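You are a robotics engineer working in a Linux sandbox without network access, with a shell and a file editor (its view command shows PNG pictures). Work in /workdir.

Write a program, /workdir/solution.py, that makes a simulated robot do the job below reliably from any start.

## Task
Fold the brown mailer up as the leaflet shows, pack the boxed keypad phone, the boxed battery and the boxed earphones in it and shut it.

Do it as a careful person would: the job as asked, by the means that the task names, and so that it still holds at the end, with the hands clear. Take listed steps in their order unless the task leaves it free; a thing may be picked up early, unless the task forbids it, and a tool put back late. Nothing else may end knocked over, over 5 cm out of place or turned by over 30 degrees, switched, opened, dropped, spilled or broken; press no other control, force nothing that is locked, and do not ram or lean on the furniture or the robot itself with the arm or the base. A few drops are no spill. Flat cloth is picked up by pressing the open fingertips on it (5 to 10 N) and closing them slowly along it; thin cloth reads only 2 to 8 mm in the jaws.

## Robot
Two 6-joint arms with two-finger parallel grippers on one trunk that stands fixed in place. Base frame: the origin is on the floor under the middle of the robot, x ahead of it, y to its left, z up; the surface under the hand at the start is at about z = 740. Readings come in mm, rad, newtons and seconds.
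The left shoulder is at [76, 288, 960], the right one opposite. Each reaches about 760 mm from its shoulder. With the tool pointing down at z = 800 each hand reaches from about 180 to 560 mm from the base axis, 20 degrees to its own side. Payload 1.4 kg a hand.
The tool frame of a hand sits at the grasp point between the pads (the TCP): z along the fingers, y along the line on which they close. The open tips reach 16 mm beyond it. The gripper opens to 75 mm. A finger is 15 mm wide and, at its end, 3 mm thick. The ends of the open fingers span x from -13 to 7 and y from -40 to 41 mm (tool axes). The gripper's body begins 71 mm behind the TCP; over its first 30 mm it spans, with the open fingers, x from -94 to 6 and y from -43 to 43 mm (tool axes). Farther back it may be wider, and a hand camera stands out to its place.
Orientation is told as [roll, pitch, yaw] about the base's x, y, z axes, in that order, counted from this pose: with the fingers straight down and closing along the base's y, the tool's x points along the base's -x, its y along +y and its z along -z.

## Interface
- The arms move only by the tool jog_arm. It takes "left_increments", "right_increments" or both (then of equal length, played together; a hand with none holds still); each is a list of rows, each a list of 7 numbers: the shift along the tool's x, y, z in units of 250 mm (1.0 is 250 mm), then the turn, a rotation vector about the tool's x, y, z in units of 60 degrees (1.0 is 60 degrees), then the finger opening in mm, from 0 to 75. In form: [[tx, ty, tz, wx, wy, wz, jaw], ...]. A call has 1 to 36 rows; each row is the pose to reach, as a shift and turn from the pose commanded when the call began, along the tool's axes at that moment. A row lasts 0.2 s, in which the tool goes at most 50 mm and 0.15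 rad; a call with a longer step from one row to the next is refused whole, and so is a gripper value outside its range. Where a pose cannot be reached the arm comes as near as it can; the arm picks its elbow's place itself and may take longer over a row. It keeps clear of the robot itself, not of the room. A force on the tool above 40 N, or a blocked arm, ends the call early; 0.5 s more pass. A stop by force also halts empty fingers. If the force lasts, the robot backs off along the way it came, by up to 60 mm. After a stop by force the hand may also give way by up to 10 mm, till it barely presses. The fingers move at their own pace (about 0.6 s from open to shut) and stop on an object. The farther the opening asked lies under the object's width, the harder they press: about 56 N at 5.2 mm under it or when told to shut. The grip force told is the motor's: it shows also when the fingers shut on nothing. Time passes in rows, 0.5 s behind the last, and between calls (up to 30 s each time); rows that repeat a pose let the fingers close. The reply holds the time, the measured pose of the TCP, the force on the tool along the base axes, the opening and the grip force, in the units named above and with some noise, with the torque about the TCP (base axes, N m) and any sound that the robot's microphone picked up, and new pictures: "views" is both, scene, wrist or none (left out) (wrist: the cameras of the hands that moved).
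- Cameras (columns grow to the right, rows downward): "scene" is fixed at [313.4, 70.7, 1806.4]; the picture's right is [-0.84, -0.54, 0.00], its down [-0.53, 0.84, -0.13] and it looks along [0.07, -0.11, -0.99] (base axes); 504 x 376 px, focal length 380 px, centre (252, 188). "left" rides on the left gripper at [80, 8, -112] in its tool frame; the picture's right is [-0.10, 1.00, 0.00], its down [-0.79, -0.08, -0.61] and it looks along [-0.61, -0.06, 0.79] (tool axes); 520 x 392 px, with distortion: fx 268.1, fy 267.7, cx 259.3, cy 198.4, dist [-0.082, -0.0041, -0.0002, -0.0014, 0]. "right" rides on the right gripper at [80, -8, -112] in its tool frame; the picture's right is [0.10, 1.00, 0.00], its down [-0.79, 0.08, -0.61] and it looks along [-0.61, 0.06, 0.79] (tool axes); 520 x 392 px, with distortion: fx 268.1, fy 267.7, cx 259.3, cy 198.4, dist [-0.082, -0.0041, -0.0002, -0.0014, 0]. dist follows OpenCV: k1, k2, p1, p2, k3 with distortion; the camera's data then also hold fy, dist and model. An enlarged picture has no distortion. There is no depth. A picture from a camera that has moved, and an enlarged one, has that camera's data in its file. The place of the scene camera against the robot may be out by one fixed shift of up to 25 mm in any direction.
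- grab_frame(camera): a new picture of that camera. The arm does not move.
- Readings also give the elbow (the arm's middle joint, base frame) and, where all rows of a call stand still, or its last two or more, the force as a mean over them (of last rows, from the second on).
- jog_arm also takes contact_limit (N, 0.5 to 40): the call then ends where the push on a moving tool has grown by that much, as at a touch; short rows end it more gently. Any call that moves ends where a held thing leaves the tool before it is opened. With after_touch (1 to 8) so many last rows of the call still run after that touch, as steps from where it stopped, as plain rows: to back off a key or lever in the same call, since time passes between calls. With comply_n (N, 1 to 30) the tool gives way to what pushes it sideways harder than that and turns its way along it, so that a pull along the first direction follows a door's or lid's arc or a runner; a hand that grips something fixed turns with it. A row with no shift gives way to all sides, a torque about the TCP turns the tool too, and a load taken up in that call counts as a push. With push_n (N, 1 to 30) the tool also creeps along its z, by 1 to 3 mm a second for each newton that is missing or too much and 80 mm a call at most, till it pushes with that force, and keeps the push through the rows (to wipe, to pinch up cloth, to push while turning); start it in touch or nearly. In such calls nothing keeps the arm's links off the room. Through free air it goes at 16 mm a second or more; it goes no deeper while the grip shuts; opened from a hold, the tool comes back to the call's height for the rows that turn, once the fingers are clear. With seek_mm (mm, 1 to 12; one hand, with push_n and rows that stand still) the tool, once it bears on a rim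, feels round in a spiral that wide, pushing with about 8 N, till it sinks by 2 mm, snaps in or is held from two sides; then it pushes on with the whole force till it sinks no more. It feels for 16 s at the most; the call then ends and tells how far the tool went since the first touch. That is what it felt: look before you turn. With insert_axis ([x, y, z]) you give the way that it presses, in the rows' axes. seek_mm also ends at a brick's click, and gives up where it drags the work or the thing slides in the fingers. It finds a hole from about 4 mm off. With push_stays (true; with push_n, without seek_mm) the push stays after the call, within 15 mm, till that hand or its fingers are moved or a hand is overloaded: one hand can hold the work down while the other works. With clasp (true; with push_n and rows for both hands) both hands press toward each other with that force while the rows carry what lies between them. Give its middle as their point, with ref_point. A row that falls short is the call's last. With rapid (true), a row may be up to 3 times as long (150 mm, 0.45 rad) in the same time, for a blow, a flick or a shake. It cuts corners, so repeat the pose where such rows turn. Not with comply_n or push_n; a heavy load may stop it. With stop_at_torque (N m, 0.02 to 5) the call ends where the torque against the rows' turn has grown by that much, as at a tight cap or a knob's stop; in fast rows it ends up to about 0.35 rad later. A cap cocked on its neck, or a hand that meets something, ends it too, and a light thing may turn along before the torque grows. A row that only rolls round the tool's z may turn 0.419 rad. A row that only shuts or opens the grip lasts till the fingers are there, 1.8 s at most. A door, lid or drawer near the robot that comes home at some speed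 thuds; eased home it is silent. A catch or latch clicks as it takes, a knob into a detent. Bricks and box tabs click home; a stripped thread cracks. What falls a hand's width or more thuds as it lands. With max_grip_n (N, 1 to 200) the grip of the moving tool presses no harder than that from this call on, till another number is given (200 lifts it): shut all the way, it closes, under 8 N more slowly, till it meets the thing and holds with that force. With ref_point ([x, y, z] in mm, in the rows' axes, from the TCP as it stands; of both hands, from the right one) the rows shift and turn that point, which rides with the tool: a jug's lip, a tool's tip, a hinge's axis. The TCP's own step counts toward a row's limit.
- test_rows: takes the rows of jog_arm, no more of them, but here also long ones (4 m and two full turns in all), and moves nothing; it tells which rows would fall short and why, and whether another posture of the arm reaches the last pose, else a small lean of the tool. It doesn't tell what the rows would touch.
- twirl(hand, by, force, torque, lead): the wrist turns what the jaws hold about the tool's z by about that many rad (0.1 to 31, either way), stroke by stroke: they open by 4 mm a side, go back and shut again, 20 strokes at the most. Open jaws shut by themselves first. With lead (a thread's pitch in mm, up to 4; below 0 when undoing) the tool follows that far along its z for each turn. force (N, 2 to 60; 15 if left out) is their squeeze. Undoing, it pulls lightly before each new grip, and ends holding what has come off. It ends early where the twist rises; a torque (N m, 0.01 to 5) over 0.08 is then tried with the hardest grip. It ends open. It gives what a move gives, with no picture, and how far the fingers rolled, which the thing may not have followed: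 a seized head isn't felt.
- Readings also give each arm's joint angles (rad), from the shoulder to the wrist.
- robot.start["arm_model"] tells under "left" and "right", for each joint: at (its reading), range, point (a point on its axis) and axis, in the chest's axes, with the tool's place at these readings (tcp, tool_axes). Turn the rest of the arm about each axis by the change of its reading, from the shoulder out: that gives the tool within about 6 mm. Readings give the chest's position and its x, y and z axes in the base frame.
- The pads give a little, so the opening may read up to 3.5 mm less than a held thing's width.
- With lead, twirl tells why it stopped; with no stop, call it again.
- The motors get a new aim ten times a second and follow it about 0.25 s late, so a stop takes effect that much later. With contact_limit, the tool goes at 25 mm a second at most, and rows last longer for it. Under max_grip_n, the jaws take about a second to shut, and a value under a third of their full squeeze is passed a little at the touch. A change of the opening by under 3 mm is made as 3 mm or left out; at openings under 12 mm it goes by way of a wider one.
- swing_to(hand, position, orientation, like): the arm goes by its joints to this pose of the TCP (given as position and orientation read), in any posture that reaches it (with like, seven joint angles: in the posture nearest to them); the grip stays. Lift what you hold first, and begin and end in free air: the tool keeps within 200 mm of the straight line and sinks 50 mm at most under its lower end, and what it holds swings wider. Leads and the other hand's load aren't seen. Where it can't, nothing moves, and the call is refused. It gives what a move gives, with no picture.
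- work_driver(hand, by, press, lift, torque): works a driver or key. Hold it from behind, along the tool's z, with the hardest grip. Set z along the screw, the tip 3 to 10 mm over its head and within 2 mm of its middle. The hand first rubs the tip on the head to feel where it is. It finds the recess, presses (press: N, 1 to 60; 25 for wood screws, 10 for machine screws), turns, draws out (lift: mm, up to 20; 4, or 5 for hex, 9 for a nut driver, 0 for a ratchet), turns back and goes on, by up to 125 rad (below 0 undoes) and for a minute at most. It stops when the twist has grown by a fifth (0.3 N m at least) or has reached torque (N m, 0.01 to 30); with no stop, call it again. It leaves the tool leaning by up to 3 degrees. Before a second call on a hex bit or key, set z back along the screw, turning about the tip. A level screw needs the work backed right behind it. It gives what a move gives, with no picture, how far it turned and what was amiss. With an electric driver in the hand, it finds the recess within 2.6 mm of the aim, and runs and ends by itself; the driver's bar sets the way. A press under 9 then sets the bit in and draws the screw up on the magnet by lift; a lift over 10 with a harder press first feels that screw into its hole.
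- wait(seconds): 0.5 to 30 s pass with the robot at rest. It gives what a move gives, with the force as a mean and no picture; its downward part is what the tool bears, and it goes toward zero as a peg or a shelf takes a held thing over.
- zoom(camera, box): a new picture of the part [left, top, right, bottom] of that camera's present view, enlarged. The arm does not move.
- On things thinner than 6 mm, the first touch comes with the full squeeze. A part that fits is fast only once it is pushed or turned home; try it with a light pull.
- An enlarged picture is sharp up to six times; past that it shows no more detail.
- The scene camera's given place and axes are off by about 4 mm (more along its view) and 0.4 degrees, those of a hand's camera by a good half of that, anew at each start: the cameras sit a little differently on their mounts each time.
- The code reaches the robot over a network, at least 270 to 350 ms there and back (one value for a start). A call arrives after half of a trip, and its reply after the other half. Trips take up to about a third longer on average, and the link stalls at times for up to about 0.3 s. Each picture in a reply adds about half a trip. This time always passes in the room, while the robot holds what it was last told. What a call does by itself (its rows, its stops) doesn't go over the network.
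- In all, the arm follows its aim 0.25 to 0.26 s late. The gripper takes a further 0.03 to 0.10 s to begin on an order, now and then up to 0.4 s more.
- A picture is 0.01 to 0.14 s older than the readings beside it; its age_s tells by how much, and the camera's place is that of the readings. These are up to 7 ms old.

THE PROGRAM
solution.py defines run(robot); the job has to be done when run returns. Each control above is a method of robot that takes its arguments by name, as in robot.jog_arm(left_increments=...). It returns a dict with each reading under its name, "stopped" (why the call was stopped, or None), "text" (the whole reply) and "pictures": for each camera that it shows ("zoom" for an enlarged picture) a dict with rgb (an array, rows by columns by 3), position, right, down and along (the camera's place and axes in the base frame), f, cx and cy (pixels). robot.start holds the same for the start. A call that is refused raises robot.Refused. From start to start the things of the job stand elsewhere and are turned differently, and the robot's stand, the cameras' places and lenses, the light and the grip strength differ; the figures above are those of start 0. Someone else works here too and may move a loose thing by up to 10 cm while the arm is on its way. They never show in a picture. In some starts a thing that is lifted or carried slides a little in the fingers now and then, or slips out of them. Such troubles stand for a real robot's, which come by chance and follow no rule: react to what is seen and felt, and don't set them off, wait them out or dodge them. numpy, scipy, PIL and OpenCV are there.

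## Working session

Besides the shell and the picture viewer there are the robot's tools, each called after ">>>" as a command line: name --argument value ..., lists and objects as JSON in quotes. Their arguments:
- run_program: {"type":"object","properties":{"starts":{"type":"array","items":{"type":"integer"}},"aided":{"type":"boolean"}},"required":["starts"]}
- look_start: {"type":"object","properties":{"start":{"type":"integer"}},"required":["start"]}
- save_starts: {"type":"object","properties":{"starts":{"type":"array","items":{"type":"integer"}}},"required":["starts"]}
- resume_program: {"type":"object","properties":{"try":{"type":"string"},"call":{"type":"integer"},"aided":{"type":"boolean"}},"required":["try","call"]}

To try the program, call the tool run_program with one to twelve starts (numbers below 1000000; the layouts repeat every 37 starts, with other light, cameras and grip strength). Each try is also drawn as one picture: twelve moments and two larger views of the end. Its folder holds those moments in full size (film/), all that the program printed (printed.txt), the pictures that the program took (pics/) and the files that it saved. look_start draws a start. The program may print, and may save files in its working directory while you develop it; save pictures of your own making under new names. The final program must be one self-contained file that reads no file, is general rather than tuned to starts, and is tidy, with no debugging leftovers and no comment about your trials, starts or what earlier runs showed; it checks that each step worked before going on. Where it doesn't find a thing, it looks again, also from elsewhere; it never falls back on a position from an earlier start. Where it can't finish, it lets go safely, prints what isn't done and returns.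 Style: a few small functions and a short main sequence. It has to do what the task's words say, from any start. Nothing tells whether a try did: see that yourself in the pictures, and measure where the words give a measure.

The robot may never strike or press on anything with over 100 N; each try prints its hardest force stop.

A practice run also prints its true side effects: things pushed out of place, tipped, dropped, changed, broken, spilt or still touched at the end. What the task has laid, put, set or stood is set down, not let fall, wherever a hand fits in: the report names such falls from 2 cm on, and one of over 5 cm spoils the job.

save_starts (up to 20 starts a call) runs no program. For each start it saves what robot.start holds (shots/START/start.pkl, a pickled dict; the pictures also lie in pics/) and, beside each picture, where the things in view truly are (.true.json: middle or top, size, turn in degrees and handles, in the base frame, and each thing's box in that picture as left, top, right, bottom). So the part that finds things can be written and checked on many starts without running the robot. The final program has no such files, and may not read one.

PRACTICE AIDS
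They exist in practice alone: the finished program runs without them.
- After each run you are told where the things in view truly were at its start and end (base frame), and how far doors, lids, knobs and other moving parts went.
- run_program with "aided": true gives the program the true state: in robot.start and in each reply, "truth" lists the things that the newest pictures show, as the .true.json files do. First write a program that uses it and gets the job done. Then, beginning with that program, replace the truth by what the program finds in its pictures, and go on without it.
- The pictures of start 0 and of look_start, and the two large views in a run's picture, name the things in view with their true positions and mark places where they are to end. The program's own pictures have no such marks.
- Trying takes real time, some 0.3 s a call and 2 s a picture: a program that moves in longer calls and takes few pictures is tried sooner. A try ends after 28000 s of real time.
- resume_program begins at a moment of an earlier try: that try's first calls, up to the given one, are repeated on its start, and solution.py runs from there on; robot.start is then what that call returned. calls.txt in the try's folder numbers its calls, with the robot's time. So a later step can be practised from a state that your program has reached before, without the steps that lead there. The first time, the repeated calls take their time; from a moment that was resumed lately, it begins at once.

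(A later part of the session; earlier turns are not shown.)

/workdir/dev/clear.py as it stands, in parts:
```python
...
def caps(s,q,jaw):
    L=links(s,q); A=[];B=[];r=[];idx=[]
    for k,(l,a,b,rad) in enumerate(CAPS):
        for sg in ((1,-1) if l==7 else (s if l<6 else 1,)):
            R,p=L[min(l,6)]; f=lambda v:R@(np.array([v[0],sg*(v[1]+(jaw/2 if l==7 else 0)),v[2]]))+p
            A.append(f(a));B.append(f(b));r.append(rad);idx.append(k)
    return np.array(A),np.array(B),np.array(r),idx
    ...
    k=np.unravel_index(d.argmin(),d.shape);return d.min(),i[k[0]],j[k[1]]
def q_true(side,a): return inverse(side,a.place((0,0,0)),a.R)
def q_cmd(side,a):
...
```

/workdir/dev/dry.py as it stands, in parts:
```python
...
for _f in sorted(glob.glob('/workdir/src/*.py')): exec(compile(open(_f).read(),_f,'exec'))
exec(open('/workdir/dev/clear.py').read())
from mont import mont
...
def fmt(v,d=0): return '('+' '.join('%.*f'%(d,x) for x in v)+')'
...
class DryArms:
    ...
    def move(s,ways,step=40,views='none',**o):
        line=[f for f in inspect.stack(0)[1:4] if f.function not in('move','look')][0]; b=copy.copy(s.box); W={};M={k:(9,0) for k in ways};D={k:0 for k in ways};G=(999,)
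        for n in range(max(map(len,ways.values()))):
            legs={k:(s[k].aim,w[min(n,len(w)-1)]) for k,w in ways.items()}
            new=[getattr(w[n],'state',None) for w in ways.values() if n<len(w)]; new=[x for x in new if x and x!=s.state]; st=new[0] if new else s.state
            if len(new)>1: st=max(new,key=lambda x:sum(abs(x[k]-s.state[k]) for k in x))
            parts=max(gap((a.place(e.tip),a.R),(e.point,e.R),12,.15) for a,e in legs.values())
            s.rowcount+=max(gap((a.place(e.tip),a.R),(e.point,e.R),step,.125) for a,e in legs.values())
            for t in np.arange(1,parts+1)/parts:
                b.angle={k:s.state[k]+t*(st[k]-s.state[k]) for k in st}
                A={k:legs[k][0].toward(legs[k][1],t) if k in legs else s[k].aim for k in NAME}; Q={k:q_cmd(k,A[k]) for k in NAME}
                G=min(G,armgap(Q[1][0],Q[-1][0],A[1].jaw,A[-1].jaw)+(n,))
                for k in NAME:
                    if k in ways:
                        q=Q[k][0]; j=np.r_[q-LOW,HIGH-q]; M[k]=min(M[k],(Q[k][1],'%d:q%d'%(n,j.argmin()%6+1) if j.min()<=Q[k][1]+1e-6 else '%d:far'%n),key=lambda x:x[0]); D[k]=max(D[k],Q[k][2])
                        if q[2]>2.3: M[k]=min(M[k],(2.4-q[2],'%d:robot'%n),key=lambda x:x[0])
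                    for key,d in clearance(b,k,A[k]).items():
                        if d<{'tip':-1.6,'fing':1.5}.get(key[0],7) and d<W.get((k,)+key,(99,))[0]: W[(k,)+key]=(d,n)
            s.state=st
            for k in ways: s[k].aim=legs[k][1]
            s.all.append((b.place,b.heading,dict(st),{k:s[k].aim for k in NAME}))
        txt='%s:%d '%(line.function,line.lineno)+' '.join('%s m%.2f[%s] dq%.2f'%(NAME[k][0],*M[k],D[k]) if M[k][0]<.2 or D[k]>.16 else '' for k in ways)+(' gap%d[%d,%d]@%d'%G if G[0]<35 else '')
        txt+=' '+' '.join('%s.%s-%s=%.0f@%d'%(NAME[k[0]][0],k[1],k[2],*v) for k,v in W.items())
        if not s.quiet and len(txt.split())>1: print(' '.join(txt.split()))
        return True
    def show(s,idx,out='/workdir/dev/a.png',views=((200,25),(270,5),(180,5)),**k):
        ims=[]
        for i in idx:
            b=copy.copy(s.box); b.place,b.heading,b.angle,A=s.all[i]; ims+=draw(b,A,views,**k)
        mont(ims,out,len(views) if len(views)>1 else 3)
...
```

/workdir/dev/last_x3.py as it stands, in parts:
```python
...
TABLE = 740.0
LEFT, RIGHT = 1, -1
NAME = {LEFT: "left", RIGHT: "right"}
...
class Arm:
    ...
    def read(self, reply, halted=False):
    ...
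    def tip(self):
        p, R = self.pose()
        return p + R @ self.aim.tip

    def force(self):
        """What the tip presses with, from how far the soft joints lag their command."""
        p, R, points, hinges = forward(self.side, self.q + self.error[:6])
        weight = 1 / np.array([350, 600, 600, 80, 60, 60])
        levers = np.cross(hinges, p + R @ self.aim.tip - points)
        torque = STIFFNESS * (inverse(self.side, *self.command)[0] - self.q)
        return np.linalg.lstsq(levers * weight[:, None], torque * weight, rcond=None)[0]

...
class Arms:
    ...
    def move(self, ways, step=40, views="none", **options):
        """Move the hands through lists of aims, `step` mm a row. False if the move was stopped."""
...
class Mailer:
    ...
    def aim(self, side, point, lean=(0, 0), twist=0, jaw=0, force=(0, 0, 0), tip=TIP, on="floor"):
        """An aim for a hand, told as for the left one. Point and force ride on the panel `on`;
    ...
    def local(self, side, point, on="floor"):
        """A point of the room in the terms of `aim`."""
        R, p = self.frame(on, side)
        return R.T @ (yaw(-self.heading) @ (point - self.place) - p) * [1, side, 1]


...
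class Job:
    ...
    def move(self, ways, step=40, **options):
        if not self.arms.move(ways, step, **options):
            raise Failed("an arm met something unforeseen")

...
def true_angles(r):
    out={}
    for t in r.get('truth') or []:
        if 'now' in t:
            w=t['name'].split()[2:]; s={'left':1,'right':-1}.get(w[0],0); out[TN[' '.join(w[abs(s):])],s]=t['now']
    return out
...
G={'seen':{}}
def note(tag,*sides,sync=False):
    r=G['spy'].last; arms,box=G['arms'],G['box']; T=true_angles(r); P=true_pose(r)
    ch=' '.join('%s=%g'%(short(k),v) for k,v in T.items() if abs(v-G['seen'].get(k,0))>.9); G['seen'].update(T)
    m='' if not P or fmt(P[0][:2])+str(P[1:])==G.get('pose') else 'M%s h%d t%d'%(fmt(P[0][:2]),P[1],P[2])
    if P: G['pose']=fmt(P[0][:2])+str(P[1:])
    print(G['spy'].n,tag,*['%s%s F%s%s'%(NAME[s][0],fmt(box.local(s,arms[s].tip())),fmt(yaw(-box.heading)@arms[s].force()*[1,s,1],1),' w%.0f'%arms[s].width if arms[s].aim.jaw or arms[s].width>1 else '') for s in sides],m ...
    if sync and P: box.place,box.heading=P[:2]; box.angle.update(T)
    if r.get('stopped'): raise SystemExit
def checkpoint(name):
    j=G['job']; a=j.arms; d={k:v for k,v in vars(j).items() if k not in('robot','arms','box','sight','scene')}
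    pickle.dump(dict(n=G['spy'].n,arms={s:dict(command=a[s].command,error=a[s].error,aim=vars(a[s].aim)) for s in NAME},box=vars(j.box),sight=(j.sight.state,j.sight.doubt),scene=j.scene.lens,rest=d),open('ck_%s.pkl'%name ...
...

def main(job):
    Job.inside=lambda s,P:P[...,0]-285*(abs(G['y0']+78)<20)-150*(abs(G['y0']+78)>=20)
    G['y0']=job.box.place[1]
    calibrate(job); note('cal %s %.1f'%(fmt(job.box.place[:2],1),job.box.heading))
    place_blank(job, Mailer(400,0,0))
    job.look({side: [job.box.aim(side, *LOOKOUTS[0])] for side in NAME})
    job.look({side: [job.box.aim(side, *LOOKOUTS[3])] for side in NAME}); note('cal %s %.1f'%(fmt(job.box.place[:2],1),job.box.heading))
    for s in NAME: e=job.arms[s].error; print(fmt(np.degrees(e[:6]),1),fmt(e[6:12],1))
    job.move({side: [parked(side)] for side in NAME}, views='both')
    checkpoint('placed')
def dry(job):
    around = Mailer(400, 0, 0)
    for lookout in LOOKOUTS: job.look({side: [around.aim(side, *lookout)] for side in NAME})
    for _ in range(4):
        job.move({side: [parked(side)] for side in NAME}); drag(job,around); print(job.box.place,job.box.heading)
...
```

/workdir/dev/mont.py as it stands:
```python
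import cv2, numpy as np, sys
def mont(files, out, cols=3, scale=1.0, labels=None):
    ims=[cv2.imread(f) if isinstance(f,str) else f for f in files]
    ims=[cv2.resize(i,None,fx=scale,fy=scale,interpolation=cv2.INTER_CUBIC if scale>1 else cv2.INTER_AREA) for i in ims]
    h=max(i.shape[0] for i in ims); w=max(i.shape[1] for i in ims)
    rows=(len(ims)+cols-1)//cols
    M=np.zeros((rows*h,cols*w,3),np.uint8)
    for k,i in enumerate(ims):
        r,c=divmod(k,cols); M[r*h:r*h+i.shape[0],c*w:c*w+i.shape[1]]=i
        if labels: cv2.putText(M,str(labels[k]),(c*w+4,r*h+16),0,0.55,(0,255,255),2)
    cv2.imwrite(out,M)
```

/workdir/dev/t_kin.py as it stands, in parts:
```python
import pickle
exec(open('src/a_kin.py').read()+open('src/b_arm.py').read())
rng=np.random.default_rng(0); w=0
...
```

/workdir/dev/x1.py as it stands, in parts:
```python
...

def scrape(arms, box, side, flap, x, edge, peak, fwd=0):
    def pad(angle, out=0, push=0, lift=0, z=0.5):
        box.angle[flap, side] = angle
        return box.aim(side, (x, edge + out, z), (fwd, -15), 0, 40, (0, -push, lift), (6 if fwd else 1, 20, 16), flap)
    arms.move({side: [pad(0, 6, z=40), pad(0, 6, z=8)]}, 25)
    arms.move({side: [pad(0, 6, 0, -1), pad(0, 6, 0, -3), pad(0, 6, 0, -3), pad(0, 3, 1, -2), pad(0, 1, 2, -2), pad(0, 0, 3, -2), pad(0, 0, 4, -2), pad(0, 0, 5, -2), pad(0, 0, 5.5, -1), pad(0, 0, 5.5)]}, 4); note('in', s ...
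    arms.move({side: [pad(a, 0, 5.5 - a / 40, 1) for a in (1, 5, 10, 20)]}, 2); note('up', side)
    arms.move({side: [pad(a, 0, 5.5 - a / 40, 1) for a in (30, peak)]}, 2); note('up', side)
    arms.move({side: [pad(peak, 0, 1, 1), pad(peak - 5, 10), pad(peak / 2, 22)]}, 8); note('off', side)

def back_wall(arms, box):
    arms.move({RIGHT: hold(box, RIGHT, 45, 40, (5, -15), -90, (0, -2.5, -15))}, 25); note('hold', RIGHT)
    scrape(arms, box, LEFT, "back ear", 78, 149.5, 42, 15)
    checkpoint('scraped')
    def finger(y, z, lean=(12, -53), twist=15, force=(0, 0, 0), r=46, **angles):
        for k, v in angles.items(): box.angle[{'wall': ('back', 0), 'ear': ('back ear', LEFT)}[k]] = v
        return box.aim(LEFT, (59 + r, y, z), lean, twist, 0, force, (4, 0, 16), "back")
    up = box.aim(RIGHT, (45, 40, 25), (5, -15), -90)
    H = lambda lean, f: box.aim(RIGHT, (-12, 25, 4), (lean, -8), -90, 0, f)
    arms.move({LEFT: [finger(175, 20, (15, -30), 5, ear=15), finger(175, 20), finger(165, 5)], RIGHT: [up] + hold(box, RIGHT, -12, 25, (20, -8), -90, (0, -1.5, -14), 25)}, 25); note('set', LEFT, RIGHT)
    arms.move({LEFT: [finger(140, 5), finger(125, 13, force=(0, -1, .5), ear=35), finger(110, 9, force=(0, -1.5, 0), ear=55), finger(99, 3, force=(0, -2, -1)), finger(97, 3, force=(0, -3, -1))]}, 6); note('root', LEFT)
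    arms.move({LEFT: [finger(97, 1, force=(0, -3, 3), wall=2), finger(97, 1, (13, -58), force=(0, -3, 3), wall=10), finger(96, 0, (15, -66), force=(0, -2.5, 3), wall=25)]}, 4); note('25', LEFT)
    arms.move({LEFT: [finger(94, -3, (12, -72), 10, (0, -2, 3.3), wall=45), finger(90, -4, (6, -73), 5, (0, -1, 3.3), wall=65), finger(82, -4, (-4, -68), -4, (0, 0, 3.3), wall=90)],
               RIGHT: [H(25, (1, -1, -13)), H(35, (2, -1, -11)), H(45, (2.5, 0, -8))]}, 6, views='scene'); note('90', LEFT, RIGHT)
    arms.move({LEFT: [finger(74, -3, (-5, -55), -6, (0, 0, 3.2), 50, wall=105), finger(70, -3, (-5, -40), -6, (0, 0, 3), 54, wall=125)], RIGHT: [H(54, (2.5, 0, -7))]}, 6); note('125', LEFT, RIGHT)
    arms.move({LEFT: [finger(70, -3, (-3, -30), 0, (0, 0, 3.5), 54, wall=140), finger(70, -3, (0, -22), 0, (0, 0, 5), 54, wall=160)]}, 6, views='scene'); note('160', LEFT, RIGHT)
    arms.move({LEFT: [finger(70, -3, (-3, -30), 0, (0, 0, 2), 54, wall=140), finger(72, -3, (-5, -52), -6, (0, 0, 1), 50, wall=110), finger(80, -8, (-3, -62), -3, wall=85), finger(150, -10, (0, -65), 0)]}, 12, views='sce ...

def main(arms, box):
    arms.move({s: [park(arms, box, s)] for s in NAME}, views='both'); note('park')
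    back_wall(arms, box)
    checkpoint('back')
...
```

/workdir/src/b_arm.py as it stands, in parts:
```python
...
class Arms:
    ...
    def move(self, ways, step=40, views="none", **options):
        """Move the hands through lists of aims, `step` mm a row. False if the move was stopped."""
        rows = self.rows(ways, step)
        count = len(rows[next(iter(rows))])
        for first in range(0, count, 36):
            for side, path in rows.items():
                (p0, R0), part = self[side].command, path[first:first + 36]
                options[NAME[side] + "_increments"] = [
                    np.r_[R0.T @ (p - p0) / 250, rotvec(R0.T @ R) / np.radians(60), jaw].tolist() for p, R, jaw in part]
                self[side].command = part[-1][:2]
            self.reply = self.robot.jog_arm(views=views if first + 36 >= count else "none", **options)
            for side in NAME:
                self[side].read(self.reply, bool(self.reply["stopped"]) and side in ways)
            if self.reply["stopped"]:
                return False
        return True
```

>>> run_program --starts '[26,12]' --aided true

```text
start 26: the program ran to its end; ended at 163 s after 451 calls; force stops 0; side effects: none; picture: runs/024_start26/film.png
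truly, at the start (base frame, mm): brown mailer middle [440.0, 18.0, 741.0], turned -94.0 degrees; boxed keypad phone middle [380.0, 378.0, 749.0], turned -12.0 degrees; brown mailer inside top [444.0, 18.0, 743.0], turned -94.0 degrees; boxed battery middle [430.0, -277.0, 748.0], turned -48.0 degrees; boxed earphones middle [615.0, -252.0, 748.0], turned -84.0 degrees; brown mailer left front ear middle [359.0, 145.0, 741.0], turned to -0.0 degrees (shut 90.0, open 0.0); brown mailer front wall middle [350.0, 24.0, 741.0], turned to 0.0 degrees (shut 90.0, open 0.0); brown mailer right front ear middle [343.0, -97.0, 741.0], turned to -0.0 degrees (shut 90.0, open 0.0); brown mailer left outer wall middle [449.0, 148.0, 741.0], turned to -0.0 degrees (shut 90.0, open 0.0); brown mailer left wall top middle [451.0, 183.0, 741.0], turned to 0.0 degrees (shut 90.0, open 0.0); brown mailer right wall top middle [429.0, -146.0, 741.0], turned to 0.0 degrees (shut 90.0, open 0.0); brown mailer left inner wall middle [454.0, 217.0, 741.0], turned to 0.0 degrees (shut 90.0, open 0.0); brown mailer right outer wall middle [432.0, -111.0, 741.0], turned to -0.0 degrees (shut 90.0, open 0.0); brown mailer right inner wall middle [427.0, -180.0, 741.0], turned to 0.0 degrees (shut 90.0, open 0.0); brown mailer left back ear middle [537.0, 133.0, 741.0], turned to 0.0 degrees (shut 90.0, open 0.0); brown mailer back wall middle [531.0, 12.0, 741.0], turned to -0.0 degrees (shut 90.0, open 0.0)
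truly, at the end (base frame, mm): brown mailer middle [440.0, 18.0, 741.0], turned -94.0 degrees; boxed keypad phone middle [380.0, 378.0, 749.0], turned -12.0 degrees; brown mailer inside top [444.0, 18.0, 743.0], turned -94.0 degrees; boxed battery middle [430.0, -277.0, 748.0], turned -48.0 degrees; boxed earphones middle [615.0, -252.0, 748.0], turned -84.0 degrees; brown mailer left inner wall middle [454.0, 217.0, 741.0], turned to 0.0 degrees (shut 90.0, open 0.0); brown mailer left wall top middle [451.0, 183.0, 741.0], turned to 0.0 degrees (shut 90.0, open 0.0); brown mailer left front ear middle [359.0, 145.0, 741.0], turned to -0.0 degrees (shut 90.0, open 0.0); brown mailer left outer wall middle [449.0, 148.0, 741.0], turned to -0.0 degrees (shut 90.0, open 0.0); brown mailer left back ear middle [537.0, 133.0, 741.0], turned to 0.0 degrees (shut 90.0, open 0.0); brown mailer front wall middle [350.0, 24.0, 741.0], turned to 0.0 degrees (shut 90.0, open 0.0); brown mailer back wall middle [531.0, 12.0, 741.0], turned to -0.0 degrees (shut 90.0, open 0.0); brown mailer left lid wing middle [627.0, 116.0, 741.0], turned to 0.0 degrees (shut 90.0, open 0.0); brown mailer right inner wall middle [427.0, -180.0, 741.0], turned to 0.0 degrees (shut 90.0, open 0.0); brown mailer lid middle [619.0, 6.0, 741.0], turned to -0.0 degrees (shut 90.0, open 0.0); brown mailer right wall top middle [429.0, -146.0, 741.0], turned to 0.0 degrees (shut 90.0, open 0.0)
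truly, parts that move: brown mailer left front ear turns from 90 (shut) to 0 (open) degrees: -0 at the start, -0 to -0 on the way, -0 at the end; brown mailer front wall turns from 90 (shut) to 0 (open) degrees: 0 at the start, 0 to 0 on the way, 0 at the end; brown mailer right front ear turns from 90 (shut) to 0 (open) degrees: -0 at the start, -0 to -0 on the way, -0 at the end; brown mailer left outer wall turns from 90 (shut) to 0 (open) degrees: -0 at the start, -0 to -0 on the way, -0 at the end; brown mailer left wall top turns from 90 (shut) to 0 (open) degrees: 0 at the start, 0 to 0 on the way, 0 at the end; brown mailer right wall top turns from 90 (shut) to 0 (open) degrees: 0 at the start, 0 to 0 on the way, 0 at the end; brown mailer left inner wall turns from 90 (shut) to 0 (open) degrees: 0 at the start, 0 to 0 on the way, 0 at the end; brown mailer right outer wall turns from 90 (shut) to 0 (open) degrees: -0 at the start, -0 to -0 on the way, -0 at the end
{'every row is in reach', 'left hand would fall short: row 1 (row 1: the arm would meet the robot'}

start 12: the program ran to its end; ended at 3 s after 1 calls; force stops 0; side effects: none; picture: runs/024_start12/film.png
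truly, at the start (base frame, mm): brown mailer middle [401.0, 78.0, 741.0], turned -88.0 degrees; boxed keypad phone middle [392.0, 409.0, 749.0], turned 149.0 degrees; brown mailer inside top [405.0, 78.0, 743.0], turned -88.0 degrees; boxed battery middle [447.0, -202.0, 748.0], turned 6.0 degrees; boxed earphones middle [554.0, -300.0, 748.0], turned 20.0 degrees; brown mailer front wall middle [311.0, 75.0, 741.0], turned to 0.0 degrees (shut 90.0, open 0.0); brown mailer left front ear middle [308.0, 196.0, 741.0], turned to -0.0 degrees (shut 90.0, open 0.0); brown mailer right front ear middle [317.0, -46.0, 741.0], turned to -0.0 degrees (shut 90.0, open 0.0); brown mailer right inner wall middle [408.0, -121.0, 741.0], turned to 0.0 degrees (shut 90.0, open 0.0); brown mailer right wall top middle [407.0, -87.0, 741.0], turned to 0.0 degrees (shut 90.0, open 0.0); brown mailer left outer wall middle [397.0, 208.0, 741.0], turned to -0.0 degrees (shut 90.0, open 0.0); brown mailer right outer wall middle [406.0, -52.0, 741.0], turned to -0.0 degrees (shut 90.0, open 0.0); brown mailer left wall top middle [396.0, 243.0, 741.0], turned to 0.0 degrees (shut 90.0, open 0.0); brown mailer left inner wall middle [395.0, 277.0, 741.0], turned to 0.0 degrees (shut 90.0, open 0.0); brown mailer left back ear middle [486.0, 202.0, 741.0], turned to 0.0 degrees (shut 90.0, open 0.0); brown mailer back wall middle [492.0, 81.0, 741.0], turned to -0.0 degrees (shut 90.0, open 0.0)
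truly, at the end (base frame, mm): brown mailer middle [401.0, 78.0, 741.0], turned -88.0 degrees; boxed keypad phone middle [392.0, 409.0, 749.0], turned 149.0 degrees; brown mailer inside top [405.0, 78.0, 743.0], turned -88.0 degrees; boxed battery middle [447.0, -202.0, 748.0], turned 6.0 degrees; boxed earphones middle [554.0, -300.0, 748.0], turned 20.0 degrees; brown mailer left wall top middle [396.0, 243.0, 741.0], turned to 0.0 degrees (shut 90.0, open 0.0); brown mailer left inner wall middle [395.0, 277.0, 741.0], turned to 0.0 degrees (shut 90.0, open 0.0); brown mailer left outer wall middle [397.0, 208.0, 741.0], turned to -0.0 degrees (shut 90.0, open 0.0); brown mailer left front ear middle [308.0, 196.0, 741.0], turned to -0.0 degrees (shut 90.0, open 0.0); brown mailer left back ear middle [486.0, 202.0, 741.0], turned to 0.0 degrees (shut 90.0, open 0.0); brown mailer front wall middle [311.0, 75.0, 741.0], turned to 0.0 degrees (shut 90.0, open 0.0); brown mailer back wall middle [492.0, 81.0, 741.0], turned to -0.0 degrees (shut 90.0, open 0.0); brown mailer left lid wing middle [578.0, 194.0, 741.0], turned to 0.0 degrees (shut 90.0, open 0.0); brown mailer lid middle [581.0, 84.0, 741.0], turned to -0.0 degrees (shut 90.0, open 0.0); brown mailer right front ear middle [317.0, -46.0, 741.0], turned to -0.0 degrees (shut 90.0, open 0.0); brown mailer right outer wall middle [406.0, -52.0, 741.0], turned to -0.0 degrees (shut 90.0, open 0.0)
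truly, parts that move: brown mailer front wall turns from 90 (shut) to 0 (open) degrees: 0 at the start, 0 to 0 on the way, 0 at the end; brown mailer left front ear turns from 90 (shut) to 0 (open) degrees: -0 at the start, -0 to -0 on the way, -0 at the end; brown mailer right front ear turns from 90 (shut) to 0 (open) degrees: -0 at the start, -0 to -0 on the way, -0 at the end; brown mailer right inner wall turns from 90 (shut) to 0 (open) degrees: 0 at the start, 0 to 0 on the way, 0 at the end; brown mailer right wall top turns from 90 (shut) to 0 (open) degrees: 0 at the start, 0 to 0 on the way, 0 at the end; brown mailer left outer wall turns from 90 (shut) to 0 (open) degrees: -0 at the start, -0 to -0 on the way, -0 at the end; brown mailer right outer wall turns from 90 (shut) to 0 (open) degrees: -0 at the start, -0 to -0 on the way, -0 at the end; brown mailer left wall top turns from 90 (shut) to 0 (open) degrees: 0 at the start, 0 to 0 on the way, 0 at the end
  STOP 1 stopped in row 7 (right hand): the arm was blocked; the commanded pose is now the measured one
FAILED an arm met something unforeseen
```

```bash
cd /workdir && python - <<'E'
import pickle,numpy as np,re,glob
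for f in sorted(glob.glob('src/[ab]*.py')): exec(open(f).read())
np.set_printoptions(precision=2,suppress=True,linewidth=200)
L=pickle.load(open('runs/024_start12/log.pkl','rb')); print(L[0]['text'][:1300])
S=pickle.load(open('shots/12/start.pkl','rb')); print(S['right_position'],S['right_joint angles'],S['left_position'])
p0,R0,out=pickle.load(open('runs/024_start26/reach.pkl','rb'))
bad=np.array(['short' in o[3] for o in out]); print(bad.sum(),len(bad))
from collections import Counter
print(Counter(re.sub(r'[\d.]+','#',o[3]) for o in out).most_common(6))
Q=np.array([o[2] for o in out])
im=np.full((600,1200,3),255,'u1')
for q,b in zip(Q,bad):
    c=(0,0,255) if b else (0,160,0)
    cv2.circle(im,(int(100+q[0]*300),int(600-(q[2]-1.2)*300)),3,c,-1)
    cv2.circle(im,(int(700+q[0]*300),int(450-q[1]*300)),3,c,-1)
for v in np.arange(0,1.6,.2): cv2.putText(im,'%.1f'%v,(int(90+v*300),595),0,.4,(0,0,0)); cv2.putText(im,'%.1f'%(v+1.4),(0,int(600-(v+.2)*300)),0,.4,(0,0,0))
cv2.imwrite('dev/a.png',im)
E
```

```text
time: 3.0
left_position: [378.3, 249.3, 878.2]
left_orientation: [0.005, 0.002, 0.0]
left_force: [0.9, 0.2, -0.8]
left_wrist_torque: [0.03, -0.01, -0.01]
left_grip_width: 0.0
left_grip_force: 36.2
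left_joint angles: [0.141, 0.422, 0.0, 1.721, 1.0, 1.576, 0.141]
left_elbow: [186.9, 282.1, 1201.0]
right_position: [271.9, -393.2, 956.1]
right_orientation: [-0.005, 0.0, 0.007]
right_force: [-1.3, 0.9, -0.6]
right_wrist_torque: [-0.01, -0.02, -0.03]
right_grip_width: 0.0
right_grip_force: 37.8
right_joint angles: [-0.346, 0.003, 0.0, 1.916, 1.22, 1.576, -0.354]
right_elbow: [80.2, -307.1, 1224.1]
left joints allow a turn about the tool's z of: [2.269, -1.92]
right joints allow a turn about the tool's z of: [2.618, -1.745]
the right forearm leant on something, up to 11 N
chest position: [0.1, -0.0, 960.1]
chest axes: [[1.0, 0.0, 0.0], [0.0, 1.0, 0.0], [0.0, 0.0, 1.0]]
stops so far: 1
stopped in row 7 (right hand): the arm was blocked; the commanded pose is now the measured one
[305.8, -132.3, 990.8] [0.524, 0.241, 0.0, 1.511, 1.388, 1.566, 0.522] [305.6, 135.1, 989.2]
135 450
[('every row is in reach', 315), ("left hand would fall short: row # (row #: the arm would meet the robot's body; short by # mm and # rad; no clear posture reaches the last pose from here)", 61), ("left hand would fall short: row # (row #: the arm would meet the robot's body; short by # mm and # rad; no clear posture reaches the last pose from here; it does with the tool turned by [-#, #, -#] rad about the base axes)", 42), ("left hand would fall short: row # (row #: the arm would meet the robot's body; short by # mm and # rad; no clear posture reaches the last pose from here; it does with the tool turned by [#, #, -#] rad about the base axes)", 13), ("left hand would fall short: row # (row #: the arm would meet the robot's body; short by # mm and # rad; no clear posture reaches the last pose from here; it does with the tool turned by [-#, #, #] rad about the base axes)", 12), ("left hand would fall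 short: row # (row #: the arm would meet the robot's body; short by # mm and # rad; no clear posture reaches the last pose from here; it does with the tool turned by [#, #, #] rad about the base axes)", 3)]
```

View /workdir/dev/a.png

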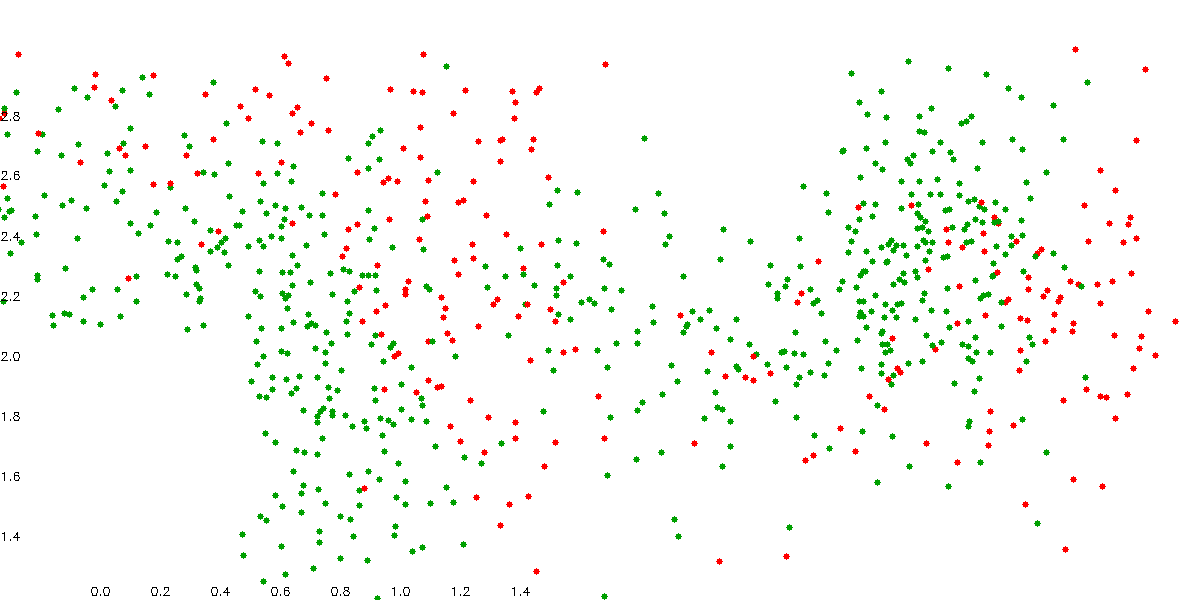

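```bash
cd /workdir && python - <<'E'
import pickle,numpy as np,re,glob
for f in sorted(glob.glob('src/[ab]*.py')): exec(open(f).read())
np.set_printoptions(precision=2,suppress=True,linewidth=200)
p0,R0,out=pickle.load(open('runs/024_start26/reach.pkl','rb'))
bad=np.array(['short' in o[3] for o in out])
im=np.full((600,1500,3),255,'u1')
for k,pt in enumerate([(80,8,-121),(-94,0,-70),(-44,0,-200)]):
  for o,b in zip(out,bad):
    P=o[0]+o[1]@pt
    cv2.circle(im,(int(k*500+P[0]*1.1+30),int(450-P[1]*1.0)),3,(0,0,255) if b else (0,160,0),-1)
  for v in range(0,400,50): cv2.putText(im,str(v),(int(k*500+v*1.1+22),595),0,.4,(0,0,0))
for v in range(-100,450,50): cv2.putText(im,str(v),(0,450-v),0,.4,(0,0,0))
cv2.imwrite('dev/a.png',im)
E
```

```text
(no output)
```

View /workdir/dev/a.png

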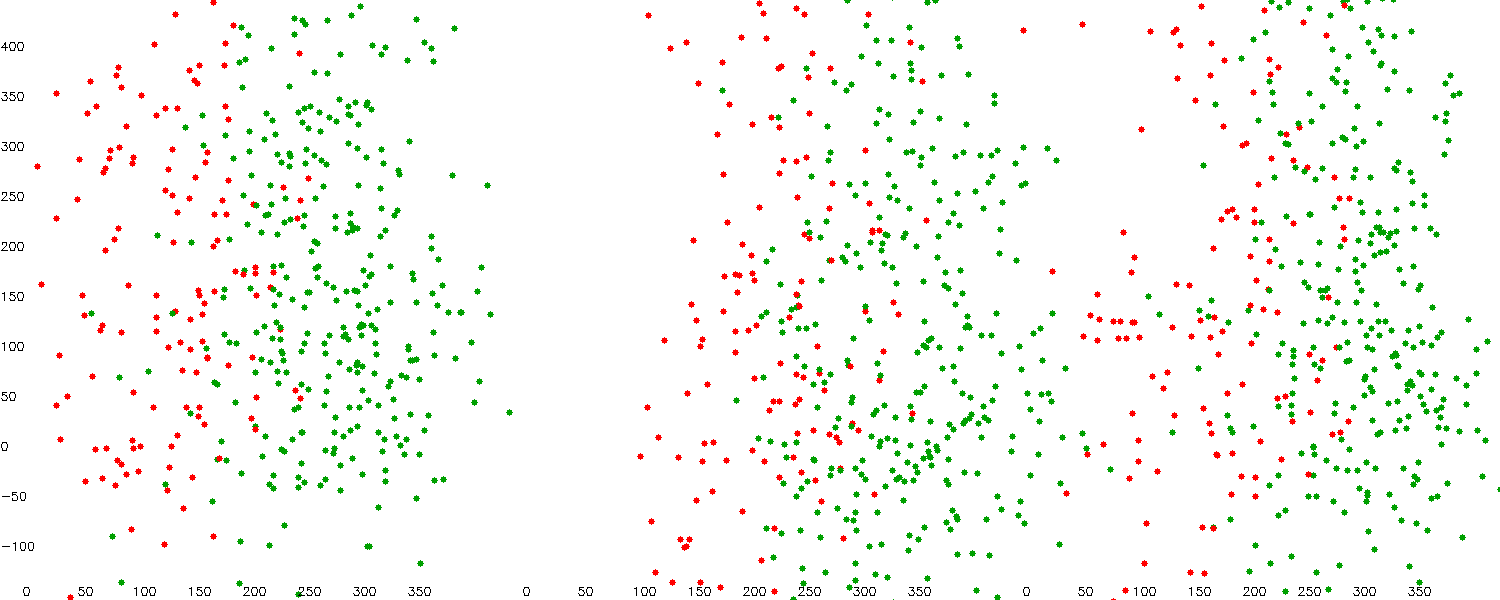

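```bash
cd /workdir && python - <<'E'
import sys; sys.path.insert(0,'dev')
from dry import *
p0,R0,out=pickle.load(open('runs/024_start26/reach.pkl','rb')) if 0 else __import__('pickle').load(open('runs/024_start26/reach.pkl','rb'))
bad=np.array(['short' in o[3] for o in out])
t=np.linspace(0,1,6)[:,None,None]; PP=[]
for o in out:
    A,B,r,i=caps(1,o[2],0); PP.append((A[4:]+(B-A)[4:]*t).reshape(-1,3)); rr=np.tile(r[4:],6); ii=np.tile(i[4:],6)
PP=np.array(PP); res=[]
for X in range(60,200,10):
  for Z0 in (600,700,760,780,800,820,840,860,880):
    for Z1 in range(880,1001,20):
        dx=np.maximum(PP[...,0]-X,0); dz=np.maximum(np.maximum(PP[...,2]-Z1,Z0-PP[...,2]),0)
        d=(np.hypot(dx,dz)-rr).min(1)
        for th in (0,10,20,30,40): res.append((((d<th)!=bad).sum(),X,Z0,Z1,th))
res.sort(); print(res[:8])
_,X,Z0,Z1,th=res[0]
dx=np.maximum(PP[...,0]-X,0); dz=np.maximum(np.maximum(PP[...,2]-Z1,Z0-PP[...,2]),0); D=np.hypot(dx,dz)-rr; d=D.min(1)
for k in np.nonzero((d<th)!=bad)[0]:
    j=D[k].argmin(); print(bad[k],'%.0f'%d[k],ii[j],fmt(PP[k,j]),fmt(out[k][2],2),out[k][3].split('short by')[-1][:8] if bad[k] else '')
E
```

```text
[(np.int64(19), 160, 600, 880, 0), (np.int64(19), 160, 700, 880, 0), (np.int64(19), 160, 760, 880, 0), (np.int64(19), 160, 780, 880, 0), (np.int64(20), 150, 600, 880, 0), (np.int64(20), 150, 700, 880, 0), (np.int64(21), 150, 600, 880, 10), (np.int64(21), 150, 700, 880, 10)]
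True 0 13 (165 226 874) (0.29 -0.35 2.68 0.73 1.29 -0.06)  60.0 mm
False -8 6 (183 -157 877) (1.29 1.23 1.05 1.19 2.16 -0.33) 
False -6 12 (107 72 889) (0.90 0.30 2.50 -0.14 1.23 0.89) 
False -8 12 (159 327 887) (-0.34 0.33 2.50 0.40 1.51 0.04) 
False -15 12 (116 208 876) (0.83 -0.12 2.67 0.43 2.39 0.69) 
False -15 9 (161 212 870) (0.59 -0.11 2.72 0.43 1.39 -0.71) 
False -3 7 (168 57 890) (1.15 -0.01 2.98 -0.75 2.05 -0.68) 
False -1 6 (189 158 888) (0.93 0.24 2.67 0.31 2.11 -0.71) 
True 4 12 (179 227 857) (0.24 0.26 2.59 0.02 1.43 0.30)  7.0 mm 
True 6 12 (181 337 864) (-0.45 0.32 2.52 0.17 1.24 0.04)  7.0 mm 
True 0 12 (175 264 833) (0.67 0.26 2.76 -0.31 1.95 -0.23)  4.0 mm 
False -4 12 (151 301 891) (0.30 -0.26 2.71 0.50 0.87 -0.65) 
True 8 12 (183 418 834) (-0.50 0.47 2.36 0.43 0.98 -0.75)  3.0 mm 
False -14 9 (152 -30 882) (1.28 0.24 2.31 0.05 1.97 1.85) 
False -0 15 (163 141 892) (1.13 -0.24 2.62 0.67 2.15 1.31) 
False -1 12 (169 60 891) (0.74 0.30 2.48 -0.47 1.15 0.85) 
False -8 7 (151 334 888) (-0.32 -0.49 2.84 0.67 1.29 1.70) 
False -4 12 (147 319 891) (-0.59 0.59 2.50 0.47 0.71 -0.04) 
False -5 12 (170 149 881) (0.88 0.35 2.28 0.30 1.11 -0.07) 
```

```bash
cd /workdir && python - <<'E'
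import re
s=open('dev/dry.py').read()
s=s.replace("""                        if q[2]>2.3: M[k]=min(M[k],(2.4-q[2],'%d:robot'%n),key=lambda x:x[0])""",
"""                        tr=trunk(k,q,A[k].jaw)
                        if tr<15: M[k]=min(M[k],(tr/100,'%d:trunk'%n),key=lambda x:x[0])""")
open('dev/dry.py','w').write(s)
s=open('dev/clear.py').read()
s=s.replace("def q_true(","""def trunk(side,q,jaw):
    A,B,r,i=caps(side,q,jaw); P=A[4:]+(B-A)[4:]*np.linspace(0,1,6)[:,None,None]
    return (np.hypot(np.maximum(P[...,0]-163,0),np.maximum(P[...,2]-875,0))-r[4:]).min()
def q_true(""",1)
open('dev/clear.py','w').write(s)
s=open('src/b_arm.py').read()
s=s.replace("""            for side in NAME:
                self[side].read(self.reply, bool(self.reply["stopped"]) and side in ways)
            if self.reply["stopped"]:
                return False""","""            halted = bool(self.reply["stopped"]) or "out of reach" in self.reply["text"]
            for side in NAME:
                self[side].read(self.reply, halted and side in ways)
            if halted:
                return False""")
open('src/b_arm.py','w').write(s)
s=open('dev/x1.py').read()
s=s.replace("def scrape(arms, box,","def scrape(job,").replace("def back_wall(arms, box):","def back_wall(job):\n    arms, box = job, job.box").replace("scrape(arms, box, LEFT","scrape(job, LEFT")
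s=s.replace("    def pad(angle","    arms, box = job, job.box\n    def pad(angle")
s=s[:s.index("def main(")]+'''def main(job):
    back_wall(job)
    checkpoint('back')
RESUME=('023_start30','placed')
'''
open('dev/x1.py','w').write(s)
E
./dry x1 at=400,-11,0
```

```text
scrape:16 l.tip-beL=-3@5
scrape:17 l.tip-beL=-3@0
scrape:18 l.tip-beL=-3@0
scrape:19 l.tip-beL=-3@0
back_wall:32 l.tip-beL=-4@4 l.fing-beL=-4@4
back_wall:33 l.tip-beL=-3@2 l.fing-beL=-3@2 l.body-table=3@2
back_wall:34 l.body-table=6@0 l.fing-beL=-1@1 l.fing-bac=-1@2 l.body-wL=3@2
back_wall:36 r.tip-flo=-2@0
back_wall:37 r.tip-flo=-2@0 r.body-lid=-47@1 r.body-tuc=-1@1 r.arm-tuc=-20@1 r.fing-lid=-28@1 r.motor-lid=-21@1 r.arm-lid=-20@1 r.motor-tuc=-21@1 r.cam-tuc=1@1
back_wall:38 r.tip-flo=-2@0 r.fing-lid=-6@0 r.body-lid=-30@0 r.motor-lid=-12@0 r.arm-lid=-13@0 r.body-tuc=6@0 r.motor-tuc=-18@0 r.arm-tuc=-19@0 l.body-wL=0@2
rows 140 aims 49
```

```bash
cd /workdir && ./mk x1 && tail -3 runs/023_start30/calls.txt
```

```text
17 49.1 s jog_arm
18 51.6 s jog_arm
19 54.2 s jog_arm
```

>>> resume_program --try "023_start30" --call 19 --aided true

```text
start 30: the program ran to its end; ended at 99 s after 13 calls; force stops 0; side effects: post mailer is still touched; picture: runs/025_start30/film.png
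truly, at the start (base frame, mm): brown mailer middle [409.0, -78.0, 741.0], turned -84.0 degrees; boxed keypad phone middle [569.0, 327.0, 749.0], turned 131.0 degrees; brown mailer inside top [413.0, -78.0, 743.0], turned -84.0 degrees; boxed battery middle [599.0, -274.0, 748.0], turned 30.0 degrees; boxed earphones middle [608.0, -383.0, 748.0], turned -61.0 degrees; brown mailer left front ear middle [308.0, 34.0, 741.0], turned to -0.0 degrees (shut 90.0, open 0.0); brown mailer left outer wall middle [396.0, 51.0, 741.0], turned to -0.0 degrees (shut 90.0, open 0.0); brown mailer left wall top middle [393.0, 86.0, 741.0], turned to 0.0 degrees (shut 90.0, open 0.0); brown mailer left inner wall middle [390.0, 120.0, 741.0], turned to 0.0 degrees (shut 90.0, open 0.0); brown mailer front wall middle [319.0, -87.0, 741.0], turned to 0.0 degrees (shut 90.0, open 0.0); brown mailer left back ear middle [486.0, 51.0, 741.0], turned to 0.0 degrees (shut 90.0, open 0.0); brown mailer back wall middle [499.0, -70.0, 741.0], turned to -0.0 degrees (shut 90.0, open 0.0); brown mailer right front ear middle [332.0, -208.0, 741.0], turned to -0.0 degrees (shut 90.0, open 0.0); brown mailer right outer wall middle [421.0, -208.0, 741.0], turned to -0.0 degrees (shut 90.0, open 0.0); brown mailer left lid wing middle [577.0, 49.0, 741.0], turned to 0.0 degrees (shut 90.0, open 0.0); brown mailer right inner wall middle [428.0, -277.0, 741.0], turned to 0.0 degrees (shut 90.0, open 0.0)
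truly, at the end (base frame, mm): brown mailer middle [413.0, -15.0, 741.0], turned -92.0 degrees; boxed keypad phone middle [569.0, 327.0, 749.0], turned 131.0 degrees; brown mailer inside top [417.0, -15.0, 743.0], turned -92.0 degrees; boxed battery middle [599.0, -274.0, 748.0], turned 30.0 degrees; boxed earphones middle [608.0, -383.0, 748.0], turned -61.0 degrees; brown mailer left back ear middle [506.0, 103.0, 743.0], turned to 3.1 degrees (shut 90.0, open 0.0); brown mailer front wall middle [322.0, -12.0, 742.0], turned to 0.1 degrees (shut 90.0, open 0.0); brown mailer left wall top middle [418.0, 150.0, 742.0], turned to 0.1 degrees (shut 90.0, open 0.0); brown mailer left inner wall middle [419.0, 184.0, 742.0], turned to -0.0 degrees (shut 90.0, open 0.0); brown mailer left outer wall middle [417.0, 115.0, 742.0], turned to 0.1 degrees (shut 90.0, open 0.0); brown mailer right outer wall middle [408.0, -145.0, 742.0], turned to 0.0 degrees (shut 90.0, open 0.0); brown mailer right front ear middle [319.0, -133.0, 742.0], turned to 0.0 degrees (shut 90.0, open 0.0); brown mailer back wall middle [503.0, -18.0, 741.0], turned to 0.0 degrees (shut 90.0, open 0.0); brown mailer left lid wing middle [596.0, 89.0, 742.0], turned to 0.0 degrees (shut 90.0, open 0.0); brown mailer right wall top middle [407.0, -180.0, 742.0], turned to -0.0 degrees (shut 90.0, open 0.0); brown mailer right back ear middle [498.0, -139.0, 742.0], turned to 0.0 degrees (shut 90.0, open 0.0)
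truly, parts that move: brown mailer left front ear turns from 90 (shut) to 0 (open) degrees: -0 at the start, -0 to -0 on the way, 0 at the end; brown mailer left outer wall turns from 90 (shut) to 0 (open) degrees: -0 at the start, -0 to 0.1 on the way, 0.1 at the end; brown mailer left wall top turns from 90 (shut) to 0 (open) degrees: 0 at the start, 0 to 0.2 on the way, 0.1 at the end; brown mailer left inner wall turns from 90 (shut) to 0 (open) degrees: 0 at the start, 0 to 0 on the way, -0 at the end; brown mailer front wall turns from 90 (shut) to 0 (open) degrees: 0 at the start, 0 to 0.1 on the way, 0.1 at the end; brown mailer left back ear turns from 90 (shut) to 0 (open) degrees: 0 at the start, 0 to 14 on the way, 3.1 at the end; brown mailer back wall turns from 90 (shut) to 0 (open) degrees: -0 at the start, -0 to -0 on the way, 0 at the end; brown mailer right front ear turns from 90 (shut) to 0 (open) degrees: -0 at the start, -0 to -0 on the way, 0 at the end
20 hold r(40 39 2) F(0.3 -2.1 -14.4) M(411 -14) h0 t0 
22 in l(75 145 2) F(0.3 -4.7 -0.4) w40  
23 up l(75 143 15) F(-0.1 -4.0 1.1) w40 M(411 -14) h-1 t0 beL=14
24 up l(73 118 34) F(-0.2 -0.4 0.8) w40  beL=3.3
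25 off l(77 167 27) F(0.0 0.0 0.3) w40  
== checkpoint scraped 25 t=76
26 set l(107 166 6) F(-0.5 -0.1 0.1) r(-17 23 3) F(0.7 -1.0 -13.9)  
27 root l(101 89 5) F(0.0 -0.5 -0.3) M(412 -15) h-2 t0 
28 25 l(95 85 36) F(-0.1 0.2 0.3)  
29 90 l(51 79 48) F(-1.1 0.5 -0.4) r(-14 26 4) F(4.0 -0.3 -8.5) M(413 -15) h-2 t0 
30 125 l(13 74 39) F(0.1 -0.1 -0.1) r(-11 25 5) F(2.0 0.0 -6.5)  
31 160 l(-10 82 7) F(0.3 -0.1 -0.3) r(-11 25 5) F(2.0 0.0 -6.4)  
32 off l(74 150 47) F(0.4 -0.3 0.2) r(-11 25 5) F(2.0 0.0 -6.5)  
== checkpoint back 32 t=99
```

```bash
cd /workdir && for r in 018 019 020 021; do echo "--- $r"; cut -c1-150 runs/${r}_start26/printed.txt | head -14; grep -A9 "^def scrape" runs/${r}_start26/solution.py | grep -E "move|return" | cut -c1-230; done
```

```text
--- 018
1 park M(440 18) h-4 t0 
11
2 hold r(92 35 -2) F(-0.0 -0.3 -14.3)  
3 down l(-130 36 2) F(1.0 -0.3 -4.8) w40  
4 in l(-121 34 4) F(4.9 -0.1 -1.9) w40 M(441 18) h-4 t0 
5 up l(-120 35 6) F(3.5 0.0 1.7) w40 M(441 19) h-4 t1 bac=1.1
6 up l(-119 35 18) F(3.4 0.3 2.4) w40 M(441 19) h-4 t4 bac=4.4 fro=1.3
7 up l(-85 27 55) F(-0.3 0.3 1.4) w40 M(441 19) h-4 t0 bac=0.2
8 up l(-69 30 95) F(-0.1 -0.0 -0.1) w40  
9 up l(-35 33 135) F(-0.3 0.1 -0.4) w40  
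10 off l(-134 37 32) F(0.0 0.1 1.3) w40 r(92 35 -2) F(-0.1 -0.2 -14.2)  
== checkpoint lifted 10 t=28
--- 019
1 park M(440 18) h-4 t0 
2 hold r(89 15 -2) F(0.2 -0.4 -14.3)  
4 mu-5 l(-18 64 4) F(1.2 -0.3 -4.1)  
5 mu10 l(-15 63 4) F(2.4 -0.2 -4.1)  
6 mu30 l(15 62 0) F(1.2 0.1 -2.8) M(441 18) h-4 t0 
7 mu-30 l(-13 61 4) F(-2.0 -0.3 -3.4)  
8 mu-60 l(-33 61 4) F(-2.7 -0.4 -3.3) M(440 18) h-4 t0 
11 mu-5 l(-21 61 4) F(1.8 -0.4 -4.4)  
12 mu10 l(-19 61 4) F(3.4 -0.4 -4.5)  
13 mu30 l(-3 60 4) F(3.9 -0.3 -4.8)  
14 mu-30 l(-12 59 4) F(-2.0 0.4 -3.5)  
15 mu-60 l(-34 62 4) F(-2.6 -0.3 -3.5)  
16 s  
18 down l(-129 25 1) F(0.4 0.0 -3.7) w40  
--- 020
1 park M(440 18) h-4 t0 
  STOP 2 stopped in row 20 (right hand): the force on the tool passed its limit at 40 N (the readings are fro
2 hold r(44 42 5) F(0.0 -0.0 0.0) w10  
aborted
        return box.aim(side, (x, edge + out, z), (fwd, -15), 0, 40, (0, -push, lift), (6 if fwd else 1, 20, 16), flap)
    arms.move({side: [pad(0, 6, z=40), pad(0, 6, z=8)]}, 25)
    arms.move({side: [pad(0, 6, 0, -1), pad(0, 6, 0, -3), pad(0, 6, 0, -3), pad(0, 3, 1, -2), pad(0, 1, 2, -2), pad(0, 0, 3, -2), pad(0, 0, 4, -2), pad(0, 0, 5, -2), pad(0, 0, 5.5, -1), pad(0, 0, 5.5)]}, 4); note('in', side)
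    arms.move({side: [pad(a, 0, 5.5 - a / 40, 1) for a in (1, 5, 10, 20)]}, 2); note('up', side)
    arms.move({side: [pad(a, 0, 5.5 - a / 40, 1) for a in (30, peak)]}, 2); note('up', side)
    arms.move({side: [pad(peak, 0, 1, 1), pad(peak - 5, 10), pad(peak / 2, 22)]}, 8); note('off', side)
--- 021
1 park M(440 18) h-4 t0 
2 hold r(40 41 -0) F(0.0 -2.2 -13.7)  
4 in l(77 147 2) F(0.1 -5.1 -0.4) w40  
5 up l(77 146 13) F(-0.7 -4.4 1.2) w40  beL=12.1
6 up l(76 139 30) F(-0.1 -4.0 -0.5) w40  beL=31.5
7 off l(78 166 29) F(0.2 -0.2 -0.2) w40  beL=10.5
== checkpoint scraped 7 t=24
8 set l(105 167 3) F(0.5 -0.4 0.1) r(-19 25 -0) F(0.5 -1.2 -13.3)  
  STOP 9 stopped in row 7 (left hand): the force on the tool passed its limit at 40 N (the readings are from 
9 root l(115 151 21) F(0.0 0.0 0.0) M(442 18) h-4 t0 beL=12.8
aborted
        return box.aim(side, (x, edge + out, z), (fwd, -15), 0, 40, (0, -push, lift), (6 if fwd else 1, 20, 16), flap)
    arms.move({side: [pad(0, 6, z=40), pad(0, 6, z=8)]}, 25)
    arms.move({side: [pad(0, 6, 0, -1), pad(0, 6, 0, -3), pad(0, 6, 0, -3), pad(0, 3, 1, -2), pad(0, 1, 2, -2), pad(0, 0, 3, -2), pad(0, 0, 4, -2), pad(0, 0, 5, -2), pad(0, 0, 5.5, -1), pad(0, 0, 5.5)]}, 4); note('in', side)
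    arms.move({side: [pad(a, 0, 5.5 - a / 40, 1) for a in (1, 5, 10, 20)]}, 2); note('up', side)
    arms.move({side: [pad(a, 0, 5.5 - a / 40, 1) for a in (30, peak)]}, 2); note('up', side)
    arms.move({side: [pad(peak, 0, 1, 1), pad(peak - 5, 10), pad(peak / 2, 22)]}, 8); note('off', side)
```

```bash
cd /workdir && cat > dev/x5.py <<'E'
def hold(box, side, x, y, lean, twist, force, height=50):
    return [box.aim(side, (x, y, z), lean, twist, 0, f) for z, f in ((height, (0, 0, 0)), (14, (0, 0, 0)), (5, np.multiply(force, 0.1)), (5, force))]
def ang(): return true_angles(G['spy'].last).get(('back ear',1),-1)
def trial(job,push,lean,fwd=0,x=80,peak=12,zoom=False):
    box=job.box; side=LEFT; flap='back ear'
    def pad(angle, out=0, push=0, lift=0, z=0.5):
        box.angle[flap, side] = angle
        return box.aim(side, (x, 149.5 + out, z), (fwd, -lean), 0, 40, (0, -push, lift), (6 if fwd else 1, 20, 16), flap)
    job.move({side: [pad(0, 8, z=20), pad(0, 8, z=8)]}, 25)
    job.move({side: [pad(0, 8, 0, -1), pad(0, 8, 0, -3), pad(0, 8, 0, -3), pad(0, 3, 1, -2), pad(0, 0, 2, -2), pad(0, 0, push*.7, -2), pad(0, 0, push, -2),pad(0, 0, push, -2)]}, 4); t0=box.local(side,job.arms[side].tip())
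    if zoom: job.robot.zoom(camera='left',box=[240,110,400,230])
    job.move({side: [pad(a, 0, push, 1) for a in (1, peak)]}, 3); A=[ang()]; Z=[job.arms[side].tip()[2]-TABLE]; F=job.arms[side].force()
    if zoom: job.robot.zoom(camera='left',box=[240,110,400,230])
    for k in range(3):
        r=job.robot.wait(seconds=1); job.arms[side].read(r); A.append(ang()); Z.append(job.arms[side].tip()[2]-TABLE)
    if zoom: job.robot.zoom(camera='left',box=[240,110,400,230])
    job.move({side: [pad(peak/2, 0, 1, 0), pad(peak/2, 12), pad(0,12,z=20)]}, 8)
    print('push',push,'lean',lean,fwd,'t0',fmt(t0,1),'F',fmt(F,1),'ang',A,'z',fmt(Z,1),'rest',ang())
def main(job):
    box=job.box
    job.move({RIGHT: hold(box, RIGHT, 45, 40, (5, -15), -90, (0, -2.5, -15))}, 25); note('hold', RIGHT)
    trial(job,5.5,15,15,peak=10,zoom=True)
    for a in ((3,15,15),(5.5,15,0),(3,15,0),(5.5,5,0),(5.5,30,0),(8,15,0)): trial(job,*a,peak=10)
    note('end')
RESUME=('023_start30','placed')
E
./mk x5
```

```text
(no output)
```

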